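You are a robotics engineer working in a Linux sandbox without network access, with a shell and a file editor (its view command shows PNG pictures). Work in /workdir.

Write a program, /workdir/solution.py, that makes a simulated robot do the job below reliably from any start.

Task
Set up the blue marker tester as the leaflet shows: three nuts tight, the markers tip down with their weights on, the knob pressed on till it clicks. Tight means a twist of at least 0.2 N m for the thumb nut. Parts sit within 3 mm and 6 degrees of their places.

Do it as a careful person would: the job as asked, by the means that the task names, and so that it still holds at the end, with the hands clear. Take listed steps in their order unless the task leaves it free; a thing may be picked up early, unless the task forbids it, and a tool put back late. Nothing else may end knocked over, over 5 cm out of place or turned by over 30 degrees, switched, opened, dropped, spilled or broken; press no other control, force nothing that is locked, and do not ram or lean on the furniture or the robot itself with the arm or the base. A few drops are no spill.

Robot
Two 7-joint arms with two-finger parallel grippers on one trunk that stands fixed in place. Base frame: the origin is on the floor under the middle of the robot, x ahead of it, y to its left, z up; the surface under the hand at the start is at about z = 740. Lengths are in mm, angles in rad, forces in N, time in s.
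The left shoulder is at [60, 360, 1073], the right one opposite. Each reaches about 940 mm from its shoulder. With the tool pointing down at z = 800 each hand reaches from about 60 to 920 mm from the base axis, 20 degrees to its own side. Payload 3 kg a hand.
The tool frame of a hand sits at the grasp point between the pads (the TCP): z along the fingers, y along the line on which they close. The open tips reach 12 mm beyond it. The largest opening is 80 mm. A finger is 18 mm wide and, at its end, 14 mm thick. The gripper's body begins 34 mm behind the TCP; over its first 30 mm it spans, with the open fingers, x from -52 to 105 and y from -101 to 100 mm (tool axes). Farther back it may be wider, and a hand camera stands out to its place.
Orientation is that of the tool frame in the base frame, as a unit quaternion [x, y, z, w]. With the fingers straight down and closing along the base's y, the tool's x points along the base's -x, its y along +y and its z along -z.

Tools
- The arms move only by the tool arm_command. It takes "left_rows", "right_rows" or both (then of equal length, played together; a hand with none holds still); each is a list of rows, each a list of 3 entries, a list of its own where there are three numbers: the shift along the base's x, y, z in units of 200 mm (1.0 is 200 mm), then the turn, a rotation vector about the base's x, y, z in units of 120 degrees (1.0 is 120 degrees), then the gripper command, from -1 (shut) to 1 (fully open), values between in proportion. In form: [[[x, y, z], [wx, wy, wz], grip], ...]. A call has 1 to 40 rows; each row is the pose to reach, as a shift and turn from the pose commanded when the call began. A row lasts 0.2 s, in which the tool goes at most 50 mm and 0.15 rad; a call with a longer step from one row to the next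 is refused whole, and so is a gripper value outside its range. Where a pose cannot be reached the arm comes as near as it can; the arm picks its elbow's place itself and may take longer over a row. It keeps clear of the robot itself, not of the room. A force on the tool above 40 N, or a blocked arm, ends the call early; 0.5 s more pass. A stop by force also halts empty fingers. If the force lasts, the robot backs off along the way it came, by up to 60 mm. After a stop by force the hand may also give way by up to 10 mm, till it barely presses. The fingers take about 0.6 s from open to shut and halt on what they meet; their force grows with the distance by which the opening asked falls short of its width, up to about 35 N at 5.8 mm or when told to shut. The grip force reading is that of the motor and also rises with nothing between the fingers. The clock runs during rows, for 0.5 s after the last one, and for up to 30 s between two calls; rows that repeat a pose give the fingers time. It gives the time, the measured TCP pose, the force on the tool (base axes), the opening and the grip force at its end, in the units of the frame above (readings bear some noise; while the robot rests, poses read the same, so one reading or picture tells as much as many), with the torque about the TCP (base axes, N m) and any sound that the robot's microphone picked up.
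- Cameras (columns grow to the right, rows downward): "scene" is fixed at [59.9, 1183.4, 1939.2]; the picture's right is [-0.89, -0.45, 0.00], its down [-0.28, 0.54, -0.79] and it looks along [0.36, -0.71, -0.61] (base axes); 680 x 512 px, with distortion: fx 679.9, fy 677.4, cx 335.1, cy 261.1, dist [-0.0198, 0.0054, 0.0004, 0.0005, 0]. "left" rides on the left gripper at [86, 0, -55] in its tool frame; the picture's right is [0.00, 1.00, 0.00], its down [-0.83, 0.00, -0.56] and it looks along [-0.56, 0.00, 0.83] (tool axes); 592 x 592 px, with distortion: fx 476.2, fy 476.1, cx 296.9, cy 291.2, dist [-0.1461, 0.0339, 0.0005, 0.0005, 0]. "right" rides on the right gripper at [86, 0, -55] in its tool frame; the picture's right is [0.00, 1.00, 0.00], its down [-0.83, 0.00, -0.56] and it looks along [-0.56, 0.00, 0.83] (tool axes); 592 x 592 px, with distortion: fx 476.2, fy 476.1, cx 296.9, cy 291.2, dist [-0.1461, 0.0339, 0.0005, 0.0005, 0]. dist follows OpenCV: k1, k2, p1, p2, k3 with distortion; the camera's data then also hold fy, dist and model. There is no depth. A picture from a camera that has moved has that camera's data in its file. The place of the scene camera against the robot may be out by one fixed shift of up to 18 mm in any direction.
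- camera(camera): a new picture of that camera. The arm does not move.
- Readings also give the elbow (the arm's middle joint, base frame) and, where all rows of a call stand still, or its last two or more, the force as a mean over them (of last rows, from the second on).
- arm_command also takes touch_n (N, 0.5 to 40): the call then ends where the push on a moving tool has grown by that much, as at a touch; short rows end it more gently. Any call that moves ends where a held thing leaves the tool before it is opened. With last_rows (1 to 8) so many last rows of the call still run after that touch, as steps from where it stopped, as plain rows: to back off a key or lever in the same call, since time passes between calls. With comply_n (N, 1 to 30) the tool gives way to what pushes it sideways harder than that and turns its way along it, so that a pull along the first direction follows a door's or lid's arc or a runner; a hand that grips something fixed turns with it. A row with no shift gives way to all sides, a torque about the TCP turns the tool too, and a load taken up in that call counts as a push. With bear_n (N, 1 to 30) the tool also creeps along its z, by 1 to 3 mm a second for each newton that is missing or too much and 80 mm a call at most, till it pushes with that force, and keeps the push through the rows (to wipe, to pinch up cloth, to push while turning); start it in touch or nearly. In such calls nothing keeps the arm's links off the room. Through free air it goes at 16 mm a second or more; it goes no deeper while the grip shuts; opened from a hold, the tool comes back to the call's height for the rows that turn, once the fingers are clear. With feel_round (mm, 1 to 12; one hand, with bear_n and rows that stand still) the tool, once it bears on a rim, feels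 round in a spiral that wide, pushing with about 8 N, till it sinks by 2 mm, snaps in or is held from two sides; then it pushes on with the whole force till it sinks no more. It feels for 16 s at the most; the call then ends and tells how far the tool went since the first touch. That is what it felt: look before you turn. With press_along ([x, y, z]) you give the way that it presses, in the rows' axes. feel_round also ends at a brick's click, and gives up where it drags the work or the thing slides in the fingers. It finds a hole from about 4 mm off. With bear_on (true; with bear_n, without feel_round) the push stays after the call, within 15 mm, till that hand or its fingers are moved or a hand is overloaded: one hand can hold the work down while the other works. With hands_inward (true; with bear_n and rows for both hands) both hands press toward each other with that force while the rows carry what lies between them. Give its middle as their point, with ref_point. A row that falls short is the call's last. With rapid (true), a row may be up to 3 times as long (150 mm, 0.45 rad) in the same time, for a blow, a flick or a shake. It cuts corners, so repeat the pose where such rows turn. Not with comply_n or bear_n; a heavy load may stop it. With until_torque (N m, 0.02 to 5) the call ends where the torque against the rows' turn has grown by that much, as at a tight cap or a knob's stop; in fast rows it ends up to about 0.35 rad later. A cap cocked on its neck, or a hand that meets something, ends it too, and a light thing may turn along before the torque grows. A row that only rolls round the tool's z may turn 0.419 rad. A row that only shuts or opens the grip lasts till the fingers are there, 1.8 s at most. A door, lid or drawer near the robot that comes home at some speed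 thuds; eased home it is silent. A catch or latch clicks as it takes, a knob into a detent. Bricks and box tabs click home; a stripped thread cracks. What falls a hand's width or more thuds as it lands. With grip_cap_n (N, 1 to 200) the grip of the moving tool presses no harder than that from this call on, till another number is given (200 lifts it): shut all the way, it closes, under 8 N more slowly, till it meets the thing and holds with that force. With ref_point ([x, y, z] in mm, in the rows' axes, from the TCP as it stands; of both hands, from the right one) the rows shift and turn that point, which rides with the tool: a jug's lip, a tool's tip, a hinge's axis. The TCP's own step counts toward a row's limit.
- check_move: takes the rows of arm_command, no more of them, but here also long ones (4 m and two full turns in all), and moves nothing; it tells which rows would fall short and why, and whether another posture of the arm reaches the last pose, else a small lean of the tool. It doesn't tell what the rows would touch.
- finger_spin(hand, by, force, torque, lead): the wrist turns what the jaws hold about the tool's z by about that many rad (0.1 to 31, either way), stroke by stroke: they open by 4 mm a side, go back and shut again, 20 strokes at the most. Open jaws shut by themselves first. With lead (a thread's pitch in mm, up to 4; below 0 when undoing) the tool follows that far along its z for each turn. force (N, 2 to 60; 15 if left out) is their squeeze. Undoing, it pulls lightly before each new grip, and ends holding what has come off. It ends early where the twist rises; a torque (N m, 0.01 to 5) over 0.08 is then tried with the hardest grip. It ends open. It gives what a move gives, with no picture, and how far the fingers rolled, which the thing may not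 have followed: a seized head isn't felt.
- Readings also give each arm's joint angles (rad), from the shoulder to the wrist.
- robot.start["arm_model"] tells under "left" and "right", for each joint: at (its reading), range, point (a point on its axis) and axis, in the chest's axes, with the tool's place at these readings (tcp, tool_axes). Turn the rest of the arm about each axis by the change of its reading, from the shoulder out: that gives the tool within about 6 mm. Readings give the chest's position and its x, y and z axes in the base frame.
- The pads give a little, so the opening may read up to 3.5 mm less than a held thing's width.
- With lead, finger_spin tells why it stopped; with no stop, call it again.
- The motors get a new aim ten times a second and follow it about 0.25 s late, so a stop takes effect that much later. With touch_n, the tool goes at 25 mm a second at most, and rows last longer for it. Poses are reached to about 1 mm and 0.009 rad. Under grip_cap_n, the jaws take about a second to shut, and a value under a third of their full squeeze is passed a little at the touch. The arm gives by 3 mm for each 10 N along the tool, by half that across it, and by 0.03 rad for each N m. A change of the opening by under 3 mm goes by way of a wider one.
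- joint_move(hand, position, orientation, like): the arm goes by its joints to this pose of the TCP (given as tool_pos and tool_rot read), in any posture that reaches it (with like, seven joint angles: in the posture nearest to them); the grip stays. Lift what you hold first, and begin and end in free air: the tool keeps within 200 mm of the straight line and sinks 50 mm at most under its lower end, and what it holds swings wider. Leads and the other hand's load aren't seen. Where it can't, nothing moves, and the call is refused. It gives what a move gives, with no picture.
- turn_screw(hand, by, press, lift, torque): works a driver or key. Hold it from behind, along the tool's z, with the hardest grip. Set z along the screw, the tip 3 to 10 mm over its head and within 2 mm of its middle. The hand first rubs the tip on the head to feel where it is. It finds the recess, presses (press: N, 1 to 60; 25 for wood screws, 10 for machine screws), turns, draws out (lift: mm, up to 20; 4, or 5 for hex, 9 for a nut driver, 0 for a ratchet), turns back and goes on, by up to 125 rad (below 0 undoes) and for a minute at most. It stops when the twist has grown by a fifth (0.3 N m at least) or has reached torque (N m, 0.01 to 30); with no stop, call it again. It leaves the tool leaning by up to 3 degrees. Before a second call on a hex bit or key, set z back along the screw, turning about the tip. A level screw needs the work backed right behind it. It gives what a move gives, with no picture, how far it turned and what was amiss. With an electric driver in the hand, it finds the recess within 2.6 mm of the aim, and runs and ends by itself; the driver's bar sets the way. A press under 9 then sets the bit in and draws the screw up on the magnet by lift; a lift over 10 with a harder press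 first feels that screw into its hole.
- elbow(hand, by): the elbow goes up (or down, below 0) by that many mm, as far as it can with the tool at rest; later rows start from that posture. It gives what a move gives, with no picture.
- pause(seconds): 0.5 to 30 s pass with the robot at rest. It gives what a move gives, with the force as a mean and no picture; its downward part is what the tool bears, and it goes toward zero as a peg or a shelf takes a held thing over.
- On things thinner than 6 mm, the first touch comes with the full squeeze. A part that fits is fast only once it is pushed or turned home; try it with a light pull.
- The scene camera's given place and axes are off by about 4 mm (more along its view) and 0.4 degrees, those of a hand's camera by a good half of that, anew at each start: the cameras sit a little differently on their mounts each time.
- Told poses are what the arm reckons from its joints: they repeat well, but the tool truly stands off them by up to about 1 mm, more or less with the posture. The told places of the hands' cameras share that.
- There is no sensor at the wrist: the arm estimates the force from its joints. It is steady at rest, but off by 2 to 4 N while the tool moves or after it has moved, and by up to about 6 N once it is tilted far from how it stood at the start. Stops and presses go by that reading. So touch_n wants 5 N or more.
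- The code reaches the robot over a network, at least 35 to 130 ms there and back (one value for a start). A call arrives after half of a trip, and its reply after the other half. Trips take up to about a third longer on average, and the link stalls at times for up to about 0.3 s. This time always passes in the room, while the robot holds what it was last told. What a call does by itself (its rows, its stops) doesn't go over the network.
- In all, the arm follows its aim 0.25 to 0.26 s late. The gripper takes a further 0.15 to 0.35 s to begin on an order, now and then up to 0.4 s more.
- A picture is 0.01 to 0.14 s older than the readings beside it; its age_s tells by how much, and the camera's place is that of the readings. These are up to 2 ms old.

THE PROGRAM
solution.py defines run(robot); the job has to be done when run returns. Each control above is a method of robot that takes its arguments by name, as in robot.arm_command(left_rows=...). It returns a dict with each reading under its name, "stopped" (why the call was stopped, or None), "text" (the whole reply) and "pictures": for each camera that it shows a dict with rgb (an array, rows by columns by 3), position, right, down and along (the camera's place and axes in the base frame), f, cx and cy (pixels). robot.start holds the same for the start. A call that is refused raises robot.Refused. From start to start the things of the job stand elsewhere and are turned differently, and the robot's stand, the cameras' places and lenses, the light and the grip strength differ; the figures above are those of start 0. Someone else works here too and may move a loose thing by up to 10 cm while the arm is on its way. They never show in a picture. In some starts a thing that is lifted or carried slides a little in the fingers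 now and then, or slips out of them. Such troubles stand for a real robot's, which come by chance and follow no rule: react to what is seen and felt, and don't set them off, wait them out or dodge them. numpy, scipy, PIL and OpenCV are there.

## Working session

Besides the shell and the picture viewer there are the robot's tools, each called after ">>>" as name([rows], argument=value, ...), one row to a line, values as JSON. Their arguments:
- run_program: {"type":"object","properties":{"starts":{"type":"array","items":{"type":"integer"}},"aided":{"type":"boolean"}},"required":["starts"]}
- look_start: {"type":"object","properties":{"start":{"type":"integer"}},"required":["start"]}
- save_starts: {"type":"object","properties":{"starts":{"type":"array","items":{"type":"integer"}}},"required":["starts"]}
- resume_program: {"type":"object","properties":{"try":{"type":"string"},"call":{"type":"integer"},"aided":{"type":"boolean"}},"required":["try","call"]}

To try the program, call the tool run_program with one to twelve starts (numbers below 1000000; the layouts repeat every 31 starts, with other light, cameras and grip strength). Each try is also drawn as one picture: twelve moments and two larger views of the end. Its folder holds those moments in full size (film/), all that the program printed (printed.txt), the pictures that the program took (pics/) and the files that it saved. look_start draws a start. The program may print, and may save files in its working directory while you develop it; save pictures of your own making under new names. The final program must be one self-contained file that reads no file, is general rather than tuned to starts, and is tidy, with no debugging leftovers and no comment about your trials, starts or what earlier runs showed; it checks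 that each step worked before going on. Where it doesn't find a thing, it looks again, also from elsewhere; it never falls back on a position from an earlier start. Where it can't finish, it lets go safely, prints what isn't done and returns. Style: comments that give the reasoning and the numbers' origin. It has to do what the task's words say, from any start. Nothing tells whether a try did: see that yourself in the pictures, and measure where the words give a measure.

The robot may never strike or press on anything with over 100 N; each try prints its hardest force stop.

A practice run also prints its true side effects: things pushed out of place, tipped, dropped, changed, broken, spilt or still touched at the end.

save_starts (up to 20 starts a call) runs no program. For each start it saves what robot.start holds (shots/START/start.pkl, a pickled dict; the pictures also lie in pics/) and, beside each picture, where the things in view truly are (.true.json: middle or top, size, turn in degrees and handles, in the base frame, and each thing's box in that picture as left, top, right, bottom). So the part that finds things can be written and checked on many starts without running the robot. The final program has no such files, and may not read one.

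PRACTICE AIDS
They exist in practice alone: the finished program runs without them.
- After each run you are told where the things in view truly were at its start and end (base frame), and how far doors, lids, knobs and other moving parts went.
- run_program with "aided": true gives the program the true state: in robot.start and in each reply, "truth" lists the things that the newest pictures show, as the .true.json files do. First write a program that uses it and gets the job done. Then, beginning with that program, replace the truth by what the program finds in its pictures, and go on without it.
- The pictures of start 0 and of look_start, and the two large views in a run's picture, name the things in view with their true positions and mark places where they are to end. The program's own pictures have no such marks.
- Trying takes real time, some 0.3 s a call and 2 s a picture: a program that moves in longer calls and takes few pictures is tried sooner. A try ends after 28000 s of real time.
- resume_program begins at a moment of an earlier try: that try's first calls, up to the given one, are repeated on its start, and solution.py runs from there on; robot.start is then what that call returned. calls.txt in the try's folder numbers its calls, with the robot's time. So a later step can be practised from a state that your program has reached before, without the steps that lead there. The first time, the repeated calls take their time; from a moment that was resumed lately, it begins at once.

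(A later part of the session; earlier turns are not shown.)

>>> run_program(starts=[20,21,22,23,24,25,26,27,28,29,30], aided=true)

```text
start 20: the program ran to its end; ended at 53 s after 36 calls; force stops 0; side effects: none; picture: runs/014_start20/film.png
truly, at the start (base frame, mm): thrust ring middle [628.0, -35.0, 752.0], turned 66.0 degrees; test disc middle [686.0, -373.0, 750.0], turned 102.0 degrees; pillar middle [770.0, 116.0, 785.0], turned -90.0 degrees; pillar middle [770.0, 70.0, 785.0], turned -90.0 degrees; bridge bar middle [610.0, -140.0, 745.0], turned -90.0 degrees; guide bush middle [505.0, -153.0, 755.0], turned -66.0 degrees; test marker middle [820.0, 69.0, 820.0], turned -90.0 degrees; load weight middle [509.0, 108.0, 754.0], turned 81.0 degrees; guide bush middle [767.0, 246.0, 755.0], turned 150.0 degrees; test marker middle [820.0, 23.0, 820.0], turned -90.0 degrees; load weight middle [597.0, -194.0, 764.0], turned 143.0 degrees; guide bush middle [526.0, -228.0, 755.0], turned -30.0 degrees; test marker middle [818.0, 116.0, 820.0], turned -90.0 degrees; load weight middle [562.0, -130.0, 753.0], turned -90.0 degrees; thumb nut middle [787.0, 167.0, 747.0], turned -135.0 degrees; thumb nut middle [705.0, 203.0, 747.0], turned 148.0 degrees
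truly, at the end (base frame, mm): thrust ring middle [628.0, -35.0, 752.0], turned 66.0 degrees; test disc middle [686.0, -373.0, 750.0], turned 102.0 degrees; pillar middle [770.0, 116.0, 785.0], turned -90.0 degrees; pillar middle [770.0, 70.0, 785.0], turned -90.0 degrees; bridge bar middle [610.0, -140.0, 745.0], turned -90.0 degrees; guide bush middle [505.0, -153.0, 755.0], turned -66.0 degrees; test marker middle [820.0, 69.0, 820.0], turned -90.0 degrees; load weight middle [509.0, 108.0, 754.0], turned 81.0 degrees; guide bush middle [767.0, 246.0, 755.0], turned 150.0 degrees; test marker middle [820.0, 23.0, 820.0], turned -90.0 degrees; load weight middle [597.0, -194.0, 764.0], turned 143.0 degrees; guide bush middle [526.0, -228.0, 755.0], turned -30.0 degrees; test marker middle [818.0, 116.0, 820.0], turned -90.0 degrees; load weight middle [562.0, -130.0, 753.0], turned -90.0 degrees; thumb nut middle [787.0, 167.0, 747.0], turned -135.0 degrees; thumb nut middle [705.0, 203.0, 747.0], turned 148.0 degrees

start 21: the program ran to its end; ended at 56 s after 36 calls; force stops 0; side effects: none; picture: runs/014_start21/film.png
truly, at the start (base frame, mm): thrust ring middle [557.0, -161.0, 755.0], turned -152.0 degrees; test disc middle [673.0, -423.0, 750.0], turned 147.0 degrees; pillar middle [720.0, 66.0, 785.0], turned -90.0 degrees; pillar middle [720.0, 20.0, 785.0], turned -90.0 degrees; bridge bar middle [560.0, -190.0, 745.0], turned -90.0 degrees; guide bush middle [731.0, 179.0, 755.0], turned -8.0 degrees; test marker middle [770.0, 19.0, 820.0], turned -90.0 degrees; load weight middle [606.0, -200.0, 754.0], turned -69.0 degrees; guide bush middle [605.0, -107.0, 755.0], turned 136.0 degrees; test marker middle [770.0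, -27.0, 820.0], turned -90.0 degrees; load weight middle [575.0, 133.0, 754.0], turned 10.0 degrees; guide bush middle [857.0, 92.0, 755.0], turned 105.0 degrees; test marker middle [768.0, 66.0, 820.0], turned -90.0 degrees; load weight middle [800.0, -212.0, 753.0], turned -45.0 degrees; thumb nut middle [450.0, -296.0, 747.0], turned -107.0 degrees; thumb nut middle [800.0, 136.0, 747.0], turned 168.0 degrees
truly, at the end (base frame, mm): thrust ring middle [557.0, -161.0, 755.0], turned -152.0 degrees; test disc middle [673.0, -423.0, 750.0], turned 147.0 degrees; pillar middle [720.0, 66.0, 785.0], turned -90.0 degrees; pillar middle [720.0, 20.0, 785.0], turned -90.0 degrees; bridge bar middle [560.0, -190.0, 745.0], turned -90.0 degrees; guide bush middle [731.0, 179.0, 755.0], turned -8.0 degrees; test marker middle [770.0, 19.0, 820.0], turned -90.0 degrees; load weight middle [606.0, -200.0, 754.0], turned -69.0 degrees; guide bush middle [605.0, -107.0, 755.0], turned 136.0 degrees; test marker middle [770.0, -27.0, 820.0], turned -90.0 degrees; load weight middle [575.0, 133.0, 754.0], turned 10.0 degrees; guide bush middle [857.0, 92.0, 755.0], turned 105.0 degrees; test marker middle [768.0, 66.0, 820.0], turned -90.0 degrees; load weight middle [800.0, -212.0, 753.0], turned -45.0 degrees; thumb nut middle [450.0, -296.0, 747.0], turned -107.0 degrees; thumb nut middle [800.0, 136.0, 747.0], turned 168.0 degrees

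start 22: the program ran to its end; ended at 58 s after 40 calls; force stops 0; side effects: none; picture: runs/014_start22/film.png
truly, at the start (base frame, mm): thrust ring middle [627.0, -124.0, 755.0], turned -86.0 degrees; test disc middle [753.0, -309.0, 750.0], turned -111.0 degrees; pillar middle [770.0, 166.0, 785.0], turned -90.0 degrees; pillar middle [770.0, 120.0, 785.0], turned -90.0 degrees; bridge bar middle [610.0, -90.0, 745.0], turned -90.0 degrees; guide bush middle [613.0, 234.0, 755.0], turned -83.0 degrees; test marker middle [820.0, 119.0, 820.0], turned -90.0 degrees; load weight middle [647.0, -4.0, 753.0], turned 91.0 degrees; guide bush middle [695.0, 40.0, 761.0], turned -160.0 degrees; test marker middle [820.0, 73.0, 820.0], turned -90.0 degrees; load weight middle [490.0, -21.0, 754.0], turned -30.0 degrees; guide bush middle [859.0, 58.0, 755.0], turned -75.0 degrees; test marker middle [818.0, 166.0, 820.0], turned -90.0 degrees; load weight middle [911.0, 274.0, 754.0], turned 50.0 degrees; thumb nut middle [558.0, -184.0, 747.0], turned 135.0 degrees; thumb nut middle [552.0, 20.0, 747.0], turned 148.0 degrees
truly, at the end (base frame, mm): thrust ring middle [627.0, -124.0, 755.0], turned -86.0 degrees; test disc middle [753.0, -309.0, 750.0], turned -111.0 degrees; pillar middle [770.0, 166.0, 785.0], turned -90.0 degrees; pillar middle [770.0, 120.0, 785.0], turned -90.0 degrees; bridge bar middle [610.0, -90.0, 745.0], turned -90.0 degrees; guide bush middle [613.0, 234.0, 755.0], turned -83.0 degrees; test marker middle [820.0, 119.0, 820.0], turned -90.0 degrees; load weight middle [647.0, -4.0, 753.0], turned 91.0 degrees; guide bush middle [695.0, 40.0, 761.0], turned -160.0 degrees; test marker middle [820.0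, 73.0, 820.0], turned -90.0 degrees; load weight middle [490.0, -21.0, 754.0], turned -30.0 degrees; guide bush middle [859.0, 58.0, 755.0], turned -75.0 degrees; test marker middle [818.0, 166.0, 820.0], turned -90.0 degrees; load weight middle [911.0, 274.0, 754.0], turned 50.0 degrees; thumb nut middle [558.0, -184.0, 747.0], turned 135.0 degrees; thumb nut middle [552.0, 20.0, 747.0], turned 148.0 degrees

start 23: the program ran to its end; ended at 54 s after 36 calls; force stops 0; side effects: none; picture: runs/014_start23/film.png
truly, at the start (base frame, mm): thrust ring middle [838.0, 182.0, 745.0], turned -145.0 degrees; test disc middle [721.0, -368.0, 750.0], turned -107.0 degrees; pillar middle [770.0, 116.0, 785.0], turned -90.0 degrees; pillar middle [770.0, 70.0, 785.0], turned -90.0 degrees; bridge bar middle [480.0, 95.0, 745.0], turned -77.0 degrees; guide bush middle [601.0, -190.0, 755.0], turned -2.0 degrees; test marker middle [820.0, 69.0, 820.0], turned -90.0 degrees; load weight middle [558.0, 117.0, 754.0], turned 31.0 degrees; guide bush middle [693.0, 247.0, 755.0], turned 141.0 degrees; test marker middle [820.0, 23.0, 820.0], turned -90.0 degrees; load weight middle [781.0, 199.0, 754.0], turned -69.0 degrees; guide bush middle [693.0, 105.0, 765.0], turned -161.0 degrees; test marker middle [818.0, 116.0, 820.0], turned -90.0 degrees; load weight middle [850.0, -126.0, 754.0], turned -130.0 degrees; thumb nut middle [618.0, -110.0, 747.0], turned 93.0 degrees; thumb nut middle [617.0, 216.0, 747.0], turned -134.0 degrees
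truly, at the end (base frame, mm): thrust ring middle [838.0, 182.0, 745.0], turned -145.0 degrees; test disc middle [721.0, -368.0, 750.0], turned -107.0 degrees; pillar middle [770.0, 116.0, 785.0], turned -90.0 degrees; pillar middle [770.0, 70.0, 785.0], turned -90.0 degrees; bridge bar middle [480.0, 95.0, 745.0], turned -77.0 degrees; test marker middle [820.0, 69.0, 820.0], turned -90.0 degrees; load weight middle [558.0, 117.0, 754.0], turned 31.0 degrees; guide bush middle [693.0, 247.0, 755.0], turned 141.0 degrees; test marker middle [820.0, 23.0, 820.0], turned -90.0 degrees; load weight middle [781.0, 199.0, 754.0], turned -69.0 degrees; guide bush middle [693.0, 105.0, 765.0], turned -161.0 degrees; test marker middle [818.0, 116.0, 820.0], turned -90.0 degrees; load weight middle [850.0, -126.0, 754.0], turned -130.0 degrees; thumb nut middle [618.0, -110.0, 747.0], turned 93.0 degrees; thumb nut middle [617.0, 216.0, 747.0], turned -134.0 degrees; speed knob middle [522.0, -66.0, 749.0], turned -100.0 degrees

start 24: the program ran to its end; ended at 38 s after 28 calls; force stops 0; side effects: none; picture: runs/014_start24/film.png
truly, at the start (base frame, mm): thrust ring middle [803.0, 223.0, 745.0], turned 116.0 degrees; test disc middle [611.0, -312.0, 750.0], turned 92.0 degrees; pillar middle [720.0, 166.0, 785.0], turned -90.0 degrees; pillar middle [720.0, 120.0, 785.0], turned -90.0 degrees; bridge bar middle [560.0, -90.0, 745.0], turned -90.0 degrees; guide bush middle [508.0, 88.0, 755.0], turned -108.0 degrees; test marker middle [770.0, 119.0, 820.0], turned -90.0 degrees; load weight middle [659.0, 301.0, 754.0], turned 11.0 degrees; guide bush middle [426.0, 13.0, 755.0], turned -97.0 degrees; test marker middle [770.0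, 73.0, 820.0], turned -90.0 degrees; load weight middle [606.0, -95.0, 754.0], turned -174.0 degrees; guide bush middle [532.0, 238.0, 755.0], turned 11.0 degrees; test marker middle [768.0, 166.0, 820.0], turned -90.0 degrees; load weight middle [510.0, 161.0, 753.0], turned -84.0 degrees; thumb nut middle [615.0, 246.0, 747.0], turned 135.0 degrees; thumb nut middle [455.0, 120.0, 747.0], turned -135.0 degrees
truly, at the end (base frame, mm): thrust ring middle [803.0, 223.0, 745.0], turned 116.0 degrees; test disc middle [611.0, -312.0, 750.0], turned 92.0 degrees; pillar middle [720.0, 166.0, 785.0], turned -90.0 degrees; pillar middle [720.0, 120.0, 785.0], turned -90.0 degrees; bridge bar middle [560.0, -90.0, 745.0], turned -90.0 degrees; test marker middle [770.0, 119.0, 820.0], turned -90.0 degrees; load weight middle [659.0, 301.0, 754.0], turned 11.0 degrees; test marker middle [770.0, 73.0, 820.0], turned -90.0 degrees; load weight middle [606.0, -95.0, 754.0], turned -174.0 degrees; test marker middle [768.0, 166.0, 820.0], turned -90.0 degrees; thumb nut middle [455.0, 120.0, 747.0], turned -135.0 degrees; thumb nut middle [487.0, -141.0, 747.0], turned -105.0 degrees; speed knob middle [474.0, -215.0, 749.0], turned -125.0 degrees; ink core middle [590.0, -454.0, 794.0], turned -90.0 degrees; marker barrel middle [590.0, -502.0, 790.0], turned -90.0 degrees; ink core middle [640.0, -454.0, 794.0], turned -90.0 degrees

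start 25: the program ran to its end; ended at 61 s after 40 calls; force stops 0; side effects: none; picture: runs/014_start25/film.png
truly, at the start (base frame, mm): thrust ring middle [786.0, 78.0, 745.0], turned -100.0 degrees; test disc middle [757.0, -466.0, 750.0], turned 69.0 degrees; pillar middle [770.0, 16.0, 785.0], turned -90.0 degrees; pillar middle [770.0, -30.0, 785.0], turned -90.0 degrees; bridge bar middle [606.0, -252.0, 745.0], turned -98.0 degrees; guide bush middle [627.0, -230.0, 765.0], turned 152.0 degrees; test marker middle [820.0, -31.0, 820.0], turned -90.0 degrees; load weight middle [500.0, -168.0, 754.0], turned -168.0 degrees; guide bush middle [646.0, -319.0, 755.0], turned 123.0 degrees; test marker middle [820.0, -77.0, 820.0], turned -90.0 degrees; load weight middle [774.0, 136.0, 754.0], turned 107.0 degrees; guide bush middle [650.0, -164.0, 759.0], turned 64.0 degrees; test marker middle [818.0, 16.0, 820.0], turned -90.0 degrees; load weight middle [863.0, -303.0, 753.0], turned -86.0 degrees; thumb nut middle [636.0, 92.0, 747.0], turned 94.0 degrees; thumb nut middle [897.0, 79.0, 747.0], turned -90.0 degrees
truly, at the end (base frame, mm): thrust ring middle [786.0, 78.0, 745.0], turned -100.0 degrees; test disc middle [757.0, -466.0, 750.0], turned 69.0 degrees; pillar middle [770.0, 16.0, 785.0], turned -90.0 degrees; pillar middle [770.0, -30.0, 785.0], turned -90.0 degrees; bridge bar middle [606.0, -252.0, 745.0], turned -98.0 degrees; guide bush middle [627.0, -230.0, 765.0], turned 152.0 degrees; test marker middle [820.0, -31.0, 820.0], turned -90.0 degrees; load weight middle [500.0, -168.0, 754.0], turned -168.0 degrees; guide bush middle [646.0, -319.0, 755.0], turned 123.0 degrees; test marker middle [820.0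, -77.0, 820.0], turned -90.0 degrees; load weight middle [774.0, 136.0, 754.0], turned 107.0 degrees; guide bush middle [650.0, -164.0, 759.0], turned 64.0 degrees; test marker middle [818.0, 16.0, 820.0], turned -90.0 degrees; load weight middle [863.0, -303.0, 753.0], turned -86.0 degrees; thumb nut middle [636.0, 92.0, 747.0], turned 94.0 degrees; thumb nut middle [897.0, 79.0, 747.0], turned -90.0 degrees

start 26: the program ran to its end; ended at 40 s after 28 calls; force stops 0; side effects: none; picture: runs/014_start26/film.png
truly, at the start (base frame, mm): thrust ring middle [843.0, 219.0, 745.0], turned 157.0 degrees; test disc middle [711.0, -332.0, 750.0], turned -163.0 degrees; pillar middle [720.0, 166.0, 785.0], turned -90.0 degrees; pillar middle [720.0, 120.0, 785.0], turned -90.0 degrees; bridge bar middle [556.0, -150.0, 745.0], turned -86.0 degrees; guide bush middle [672.0, 37.0, 755.0], turned -176.0 degrees; test marker middle [770.0, 119.0, 820.0], turned -90.0 degrees; load weight middle [469.0, 38.0, 754.0], turned -72.0 degrees; guide bush middle [740.0, 289.0, 755.0], turned -160.0 degrees; test marker middle [770.0, 73.0, 820.0], turned -90.0 degrees; load weight middle [433.0, -157.0, 754.0], turned 171.0 degrees; guide bush middle [578.0, 6.0, 755.0], turned 9.0 degrees; test marker middle [768.0, 166.0, 820.0], turned -90.0 degrees; load weight middle [583.0, 94.0, 764.0], turned -157.0 degrees; thumb nut middle [523.0, 11.0, 747.0], turned 5.0 degrees; thumb nut middle [453.0, 167.0, 747.0], turned -56.0 degrees
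truly, at the end (base frame, mm): thrust ring middle [843.0, 219.0, 745.0], turned 157.0 degrees; test disc middle [711.0, -332.0, 750.0], turned -163.0 degrees; pillar middle [720.0, 166.0, 785.0], turned -90.0 degrees; pillar middle [720.0, 120.0, 785.0], turned -90.0 degrees; bridge bar middle [556.0, -150.0, 745.0], turned -86.0 degrees; guide bush middle [672.0, 37.0, 755.0], turned -176.0 degrees; test marker middle [770.0, 119.0, 820.0], turned -90.0 degrees; load weight middle [469.0, 38.0, 754.0], turned -72.0 degrees; guide bush middle [740.0, 289.0, 755.0], turned -160.0 degrees; test marker middle [770.0, 73.0, 820.0], turned -90.0 degrees; load weight middle [433.0, -157.0, 754.0], turned 171.0 degrees; guide bush middle [578.0, 6.0, 755.0], turned 9.0 degrees; test marker middle [768.0, 166.0, 820.0], turned -90.0 degrees; load weight middle [583.0, 94.0, 764.0], turned -157.0 degrees; thumb nut middle [523.0, 11.0, 747.0], turned 5.0 degrees; thumb nut middle [453.0, 167.0, 747.0], turned -56.0 degrees

start 27: the program ran to its end; ended at 37 s after 24 calls; force stops 0; side effects: none; picture: runs/014_start27/film.png
truly, at the start (base frame, mm): thrust ring middle [488.0, 120.0, 745.0], turned 18.0 degrees; test disc middle [598.0, -365.0, 750.0], turned 64.0 degrees; pillar middle [766.0, 130.0, 785.0], turned -89.0 degrees; pillar middle [767.0, 84.0, 785.0], turned -89.0 degrees; bridge bar middle [597.0, -115.0, 745.0], turned -89.0 degrees; guide bush middle [636.0, -212.0, 755.0], turned -17.0 degrees; test marker middle [817.0, 84.0, 820.0], turned -89.0 degrees; load weight middle [909.0, 185.0, 754.0], turned -63.0 degrees; guide bush middle [538.0, 31.0, 755.0], turned 40.0 degrees; test marker middle [818.0, 38.0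, 820.0], turned -89.0 degrees; load weight middle [624.0, 206.0, 754.0], turned 140.0 degrees; guide bush middle [474.0, -147.0, 755.0], turned -171.0 degrees; test marker middle [814.0, 131.0, 820.0], turned -89.0 degrees; load weight middle [652.0, -115.0, 754.0], turned -38.0 degrees; thumb nut middle [507.0, -60.0, 747.0], turned -36.0 degrees; thumb nut middle [501.0, -209.0, 747.0], turned -135.0 degrees
truly, at the end (base frame, mm): test disc middle [598.0, -365.0, 750.0], turned 64.0 degrees; pillar middle [766.0, 130.0, 785.0], turned -89.0 degrees; pillar middle [767.0, 84.0, 785.0], turned -89.0 degrees; bridge bar middle [597.0, -115.0, 745.0], turned -89.0 degrees; guide bush middle [636.0, -212.0, 755.0], turned -17.0 degrees; test marker middle [817.0, 84.0, 820.0], turned -89.0 degrees; load weight middle [909.0, 185.0, 754.0], turned -63.0 degrees; guide bush middle [538.0, 31.0, 755.0], turned 40.0 degrees; test marker middle [818.0, 38.0, 820.0], turned -89.0 degrees; load weight middle [624.0, 206.0, 754.0], turned 140.0 degrees; guide bush middle [474.0, -147.0, 755.0], turned -171.0 degrees; test marker middle [814.0, 131.0, 820.0], turned -89.0 degrees; load weight middle [652.0, -115.0, 754.0], turned -38.0 degrees; thumb nut middle [507.0, -60.0, 747.0], turned -36.0 degrees; thumb nut middle [501.0, -209.0, 747.0], turned -135.0 degrees; thumb nut middle [816.0, 222.0, 747.0], turned 102.0 degrees

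start 28: the program ran to its end; ended at 56 s after 32 calls; force stops 0; side effects: none; picture: runs/014_start28/film.png
truly, at the start (base frame, mm): thrust ring middle [490.0, 131.0, 745.0], turned 34.0 degrees; test disc middle [692.0, -300.0, 750.0], turned 89.0 degrees; pillar middle [720.0, 166.0, 785.0], turned -90.0 degrees; pillar middle [720.0, 120.0, 785.0], turned -90.0 degrees; bridge bar middle [494.0, -83.0, 745.0], turned 73.0 degrees; guide bush middle [453.0, -73.0, 753.0], turned -89.0 degrees; test marker middle [770.0, 118.0, 820.0], turned -90.0 degrees; load weight middle [577.0, -62.0, 754.0], turned 158.0 degrees; guide bush middle [903.0, 197.0, 755.0], turned 10.0 degrees; test marker middle [770.0, 72.0, 820.0], turned -90.0 degrees; load weight middle [420.0, 126.0, 754.0], turned -7.0 degrees; guide bush middle [453.0, 63.0, 755.0], turned 38.0 degrees; test marker middle [768.0, 166.0, 820.0], turned -90.0 degrees; load weight middle [777.0, 240.0, 754.0], turned -4.0 degrees; thumb nut middle [605.0, 281.0, 747.0], turned -64.0 degrees; thumb nut middle [519.0, 12.0, 757.0], turned 146.0 degrees
truly, at the end (base frame, mm): thrust ring middle [490.0, 131.0, 745.0], turned 34.0 degrees; test disc middle [692.0, -300.0, 750.0], turned 89.0 degrees; pillar middle [720.0, 166.0, 785.0], turned -90.0 degrees; pillar middle [720.0, 120.0, 785.0], turned -90.0 degrees; bridge bar middle [494.0, -83.0, 745.0], turned 73.0 degrees; guide bush middle [453.0, -73.0, 753.0], turned -89.0 degrees; test marker middle [770.0, 118.0, 820.0], turned -90.0 degrees; load weight middle [577.0, -62.0, 754.0], turned 158.0 degrees; guide bush middle [903.0, 197.0, 755.0], turned 10.0 degrees; test marker middle [770.0, 72.0, 820.0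], turned -90.0 degrees; load weight middle [420.0, 126.0, 754.0], turned -7.0 degrees; guide bush middle [453.0, 63.0, 755.0], turned 38.0 degrees; test marker middle [768.0, 166.0, 820.0], turned -90.0 degrees; load weight middle [777.0, 240.0, 754.0], turned -4.0 degrees; thumb nut middle [605.0, 281.0, 747.0], turned -64.0 degrees; thumb nut middle [519.0, 12.0, 757.0], turned 146.0 degrees

start 29: the program ran to its end; ended at 38 s after 28 calls; force stops 0; side effects: none; picture: runs/014_start29/film.png
truly, at the start (base frame, mm): thrust ring middle [479.0, 12.0, 745.0], turned 5.0 degrees; test disc middle [742.0, -374.0, 750.0], turned 76.0 degrees; pillar middle [770.0, 116.0, 785.0], turned -90.0 degrees; pillar middle [770.0, 70.0, 785.0], turned -90.0 degrees; bridge bar middle [487.0, -224.0, 745.0], turned 1.0 degrees; guide bush middle [809.0, 219.0, 755.0], turned 22.0 degrees; test marker middle [820.0, 69.0, 820.0], turned -90.0 degrees; load weight middle [627.0, -121.0, 754.0], turned -59.0 degrees; guide bush middle [574.0, -154.0, 755.0], turned 42.0 degrees; test marker middle [820.0, 23.0, 820.0], turned -90.0 degrees; load weight middle [507.0, -100.0, 754.0], turned -125.0 degrees; guide bush middle [562.0, 84.0, 755.0], turned 76.0 degrees; test marker middle [818.0, 116.0, 820.0], turned -90.0 degrees; load weight middle [575.0, -76.0, 754.0], turned 84.0 degrees; thumb nut middle [707.0, 187.0, 747.0], turned 148.0 degrees; thumb nut middle [889.0, 103.0, 747.0], turned 5.0 degrees
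truly, at the end (base frame, mm): thrust ring middle [479.0, 12.0, 745.0], turned 5.0 degrees; test disc middle [742.0, -374.0, 750.0], turned 76.0 degrees; pillar middle [770.0, 116.0, 785.0], turned -90.0 degrees; pillar middle [770.0, 70.0, 785.0], turned -90.0 degrees; bridge bar middle [487.0, -224.0, 745.0], turned 1.0 degrees; guide bush middle [809.0, 219.0, 755.0], turned 22.0 degrees; test marker middle [820.0, 69.0, 820.0], turned -90.0 degrees; load weight middle [627.0, -121.0, 754.0], turned -59.0 degrees; guide bush middle [574.0, -154.0, 755.0], turned 42.0 degrees; load weight middle [507.0, -100.0, 754.0], turned -125.0 degrees; guide bush middle [562.0, 84.0, 755.0], turned 76.0 degrees; test marker middle [818.0, 116.0, 820.0], turned -90.0 degrees; load weight middle [575.0, -76.0, 754.0], turned 84.0 degrees; thumb nut middle [707.0, 187.0, 747.0], turned 148.0 degrees; thumb nut middle [889.0, 103.0, 747.0], turned 5.0 degrees; thumb nut middle [639.0, 208.0, 747.0], turned -19.0 degrees

start 30: the program ran to its end; ended at 48 s after 28 calls; force stops 0; side effects: none; picture: runs/014_start30/film.png
truly, at the start (base frame, mm): thrust ring middle [800.0, -123.0, 749.0], turned -17.0 degrees; test disc middle [718.0, -444.0, 750.0], turned 86.0 degrees; pillar middle [717.0, 71.0, 785.0], turned -92.0 degrees; pillar middle [715.0, 25.0, 785.0], turned -92.0 degrees; bridge bar middle [496.0, -395.0, 745.0], turned -136.0 degrees; guide bush middle [568.0, -232.0, 755.0], turned -141.0 degrees; test marker middle [765.0, 22.0, 820.0], turned -92.0 degrees; load weight middle [741.0, 175.0, 754.0], turned 109.0 degrees; guide bush middle [476.0, -96.0, 755.0], turned 114.0 degrees; test marker middle [764.0, -24.0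, 820.0], turned -92.0 degrees; load weight middle [537.0, -69.0, 753.0], turned -6.0 degrees; test marker middle [766.0, 69.0, 820.0], turned -92.0 degrees; load weight middle [662.0, 171.0, 754.0], turned -78.0 degrees; thumb nut middle [442.0, 130.0, 747.0], turned 48.0 degrees; thumb nut middle [538.0, -102.0, 747.0], turned 59.0 degrees; thumb nut middle [516.0, -232.0, 747.0], turned 179.0 degrees
truly, at the end (base frame, mm): thrust ring middle [800.0, -123.0, 749.0], turned -17.0 degrees; test disc middle [718.0, -444.0, 750.0], turned 86.0 degrees; pillar middle [717.0, 71.0, 785.0], turned -92.0 degrees; pillar middle [715.0, 25.0, 785.0], turned -92.0 degrees; bridge bar middle [496.0, -395.0, 745.0], turned -136.0 degrees; guide bush middle [568.0, -232.0, 755.0], turned -141.0 degrees; test marker middle [765.0, 22.0, 820.0], turned -92.0 degrees; load weight middle [741.0, 175.0, 754.0], turned 109.0 degrees; guide bush middle [476.0, -96.0, 755.0], turned 114.0 degrees; test marker middle [764.0, -24.0, 820.0], turned -92.0 degrees; load weight middle [537.0, -69.0, 753.0], turned -6.0 degrees; guide bush middle [597.0, 221.0, 755.0], turned -167.0 degrees; test marker middle [766.0, 69.0, 820.0], turned -92.0 degrees; load weight middle [662.0, 171.0, 754.0], turned -78.0 degrees; thumb nut middle [442.0, 130.0, 747.0], turned 48.0 degrees; thumb nut middle [538.0, -102.0, 747.0], turned 59.0 degrees
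```

```bash
cd /workdir && ls && cat dv.py && cat collect.py
```

```text
collect.py
dv.py
lib0.py
lib1.py
pics
runs
shots
solution.py
start0
tab.py
v
import numpy as np, cv2, pickle, glob, json
from PIL import Image
def proj(p,X):
    X=np.asarray(X,float); d=X-np.array(p['position'])
    z=d@np.array(p['along']); x=d@np.array(p['right'])/z; y=d@np.array(p['down'])/z
    k1,k2,p1,p2,k3=p['dist']; r2=x*x+y*y; f=1+k1*r2+k2*r2*r2+k3*r2**3
    xd=x*f+2*p1*x*y+p2*(r2+2*x*x); yd=y*f+p1*(r2+2*y*y)+2*p2*x*y
    return np.stack([p['f']*xd+p['cx'],p['fy']*yd+p['cy']],-1)
def ortho(p,z,x0,x1,y0,y1,s=1.0):
    xs=np.arange(x1,x0,-s); ys=np.arange(y1,y0,-s)
    X=np.stack(np.broadcast_arrays(xs[:,None],ys[None,:],z),-1)
    uv=proj(p,X).astype(np.float32)
    d=X-np.array(p['position']); c=(d@np.array(p['along']))/np.linalg.norm(d,axis=-1)
    uv[c<0.7]=-10
    return cv2.remap(p['rgb'],uv[...,0],uv[...,1],cv2.INTER_LINEAR),uv
def grid(ims,n,path,scale=1):
    h=max(i.shape[0] for i in ims); w=max(i.shape[1] for i in ims)
    G=np.zeros(((len(ims)+n-1)//n*h,n*w,3),np.uint8)
    for k,i in enumerate(ims): G[k//n*h:k//n*h+i.shape[0],k%n*w:k%n*w+i.shape[1]]=i
    if scale!=1: G=cv2.resize(G,None,fx=scale,fy=scale,interpolation=cv2.INTER_CUBIC if scale>1 else cv2.INTER_AREA)
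    Image.fromarray(G).save(path)
def loadpic(path):
    p=json.load(open(path.replace('.png','.json'))); p['rgb']=np.array(Image.open(path).convert('RGB'))
    for k in ('position','right','down','along','dist'): p[k]=np.array(p[k],float)
    return p
from scipy.spatial.transform import Rotation as Rot
def rect(p,o,u,v,ur,vr,s=0.25,gr=10,gain=1.0):
    us=np.arange(ur[0],ur[1],s); vs=np.arange(vr[0],vr[1],s)
    X=np.array(o,float)+us[None,:,None]*np.array(u,float)+vs[:,None,None]*np.array(v,float)
    uv=proj(p,X).astype(np.float32)
    im=cv2.remap(p['rgb'],uv[...,0],uv[...,1],cv2.INTER_CUBIC)
    im=np.clip(im*gain,0,255).astype(np.uint8)
    if gr:
        for a in np.arange(np.ceil(ur[0]/gr)*gr,ur[1],gr):
            c=int(round((a-ur[0])/s)); im[::4,min(c,im.shape[1]-1)]=(255,255,0); cv2.putText(im,f'{a:.0f}',(c+1,10),0,0.35,(255,255,255))
        for a in np.arange(np.ceil(vr[0]/gr)*gr,vr[1],gr):
            c=int(round((a-vr[0])/s)); im[min(c,im.shape[0]-1),::4]=(255,255,0); cv2.putText(im,f'{a:.0f}',(0,c-1),0,0.35,(255,255,255))
    return im
def ray(p,uv):
    K=np.array([[p['f'],0,p['cx']],[0,p['fy'],p['cy']],[0,0,1]])
    n=cv2.undistortPointsIter(np.array([[uv]],float),K,np.array(p['dist'],float),None,None,(3,30,1e-9))[0,0]
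    d=n[0]*np.array(p['right'])+n[1]*np.array(p['down'])+np.array(p['along']); return d/np.linalg.norm(d)
def tri(obs):
    A=np.zeros((3,3));b=np.zeros(3)
    for p,uv in obs:
        d=ray(p,uv);M=np.eye(3)-np.outer(d,d);A+=M;b+=M@np.array(p['position'])
    return np.linalg.solve(A,b)
import numpy as np, pickle
from scipy.spatial.transform import Rotation as Rot
DOWN = np.diag([-1.,1,-1])
SIDE={'left':1,'right':-1}
SH={h:np.array([60.,360*s,1073]) for h,s in SIDE.items()}
def rv(v): return Rot.from_rotvec(v).as_matrix()
def ori(yaw=0,pitch=0): return rv([0,0,np.radians(yaw)])@rv([0,-np.radians(pitch),0])@DOWN
CAM_P=np.array([86.,0,-55]); AL=np.array([-0.5613,0,0.8277])
def az(h,p): return np.arctan2(p[1]-SH[h][1],p[0]-SH[h][0])
def split(h,p,R):
    z=R[:,2]; ax=np.cross([0,0,-1],z); s=np.linalg.norm(ax)
    lean=ax/max(s,1e-9)*np.arctan2(s,-z[2]); F=rv(-lean)@R@DOWN
    mid=az(h,p)-SIDE[h]*np.pi/4
    return lean,mid+(np.arctan2(F[1,0],F[0,0])-mid+np.pi)%(2*np.pi)-np.pi
def reach(h,p,R):
    q=p-207*R[:,2]; d=SH[h]-q; v=d-(d@R[:,2])*R[:,2]; v/=np.linalg.norm(v)
    return np.linalg.norm(q+88*v-SH[h])
def run(robot):
    st=robot.start; last=[st]
    cur={h:(np.array(st[h+'_tool_pos']),Rot.from_quat(st[h+'_tool_rot']).as_matrix()) for h in SIDE}
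    out=[]
    def go(tg):
        n=1;info={}
        for h,(p,R) in tg.items():
            l0,y0=split(h,*cur[h]); l1,y1=split(h,p,R); info[h]=(l0,y0,l1,y1)
            n=max(n,int(np.ceil(np.linalg.norm(p-cur[h][0])/46)),int(np.ceil((np.linalg.norm(l1-l0)+abs(y1-y0))/0.14)))
        paths={h:[(cur[h][0]+(tg[h][0]-cur[h][0])*t,rv(l0+(l1-l0)*t)@rv([0,0,y0+(y1-y0)*t])@DOWN) for t in list(np.arange(1,n+1)/n)+[1]] for h,(l0,y0,l1,y1) in info.items()}
        for i in range(0,n+1,40):
            k={h+'_rows':[[((p-cur[h][0])/200).tolist(),(Rot.from_matrix(R@cur[h][1].T).as_rotvec()/np.radians(120)).tolist(),1] for p,R in paths[h][i:i+40]] for h in paths}
            r=robot.arm_command(**k); last[0]=r
            for h in paths: cur[h]=paths[h][i:i+40][-1]
            if r['stopped'] or 'out of reach' in r['text']:
                print([l[:150] for l in r['text'].split('\n') if 'reach' in l or 'stopped' in l][:1])
                for h in paths: cur[h]=(np.array(r[h+'_tool_pos']),Rot.from_quat(r[h+'_tool_rot']).as_matrix())
                return
    def snap(h,tag):
        r=robot.camera(camera=h)
        out.append(dict(tag=tag,hand=h,pic=r['pictures'][h],truth=r.get('truth'),state={k:v for k,v in last[0].items() if k not in('pictures','truth')}))
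    def cam(h,c,yaw,pitch):
        R=ori(yaw,pitch); c=np.array(c,float)
        while reach(h,c-R@CAM_P,R)>705: c[0]-=5
        return c-R@CAM_P,R
    pil=min((t['centre'] for t in st['truth'] if t['name']=='pillar'),key=lambda c:c[1])
    T=np.array([pil[0]-20,pil[1]-210,1140.])
    for (lx,ly),(rx,ry),yaw,pitch in [((-270,400),(-270,20),0,-18),((-270,200),(-270,-200),0,-18),((-90,170),(-70,-220),0,-15),((-70,400),(-90,20),0,-15),((110,380),(110,20),180,-34),((110,170),(110,-190),180,-34)]:
        go({'left':cam('left',T+[lx,ly,0],yaw,pitch),'right':cam('right',T+[rx,ry,0],yaw,pitch)})
        snap('left','survey'); snap('right','survey')
    th={}
    for s in out+[dict(truth=st['truth'])]:
        for t in s['truth']: th[tuple(t['centre'])]=t
    parts=[t for t in th.values() if t['name'] in('thrust ring','thumb nut','guide bush','load weight','speed knob')]
    odd=[t for t in parts if t['tilt']>2 or t['foot_top_z'][0]>745 or t['centre'][0]>780]
    for h in ('left','right'):
        o='left' if h=='right' else 'right'
        go({o:(np.array([420,450.*SIDE[o],1100]),ori(0,0))})
        for yaw,pitch in ((180,-34),(0,-5)):
            for t in sorted(odd,key=lambda t:t['centre'][1]):
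                c=np.array(t['centre'])
                if (c[1]>0)!=(h=='left'): continue
                R=ori(yaw+np.degrees(az(h,c))*0.7,pitch)
                d=240
                while (c-d*(R@AL)-R@CAM_P)[2]<935: d+=5
                p=c-d*(R@AL)-R@CAM_P
                while reach(h,p,R)>705: p[0]-=5
                go({h:(p,R)}); snap(h,'close')
    pickle.dump(out,open('data.pkl','wb'))
```

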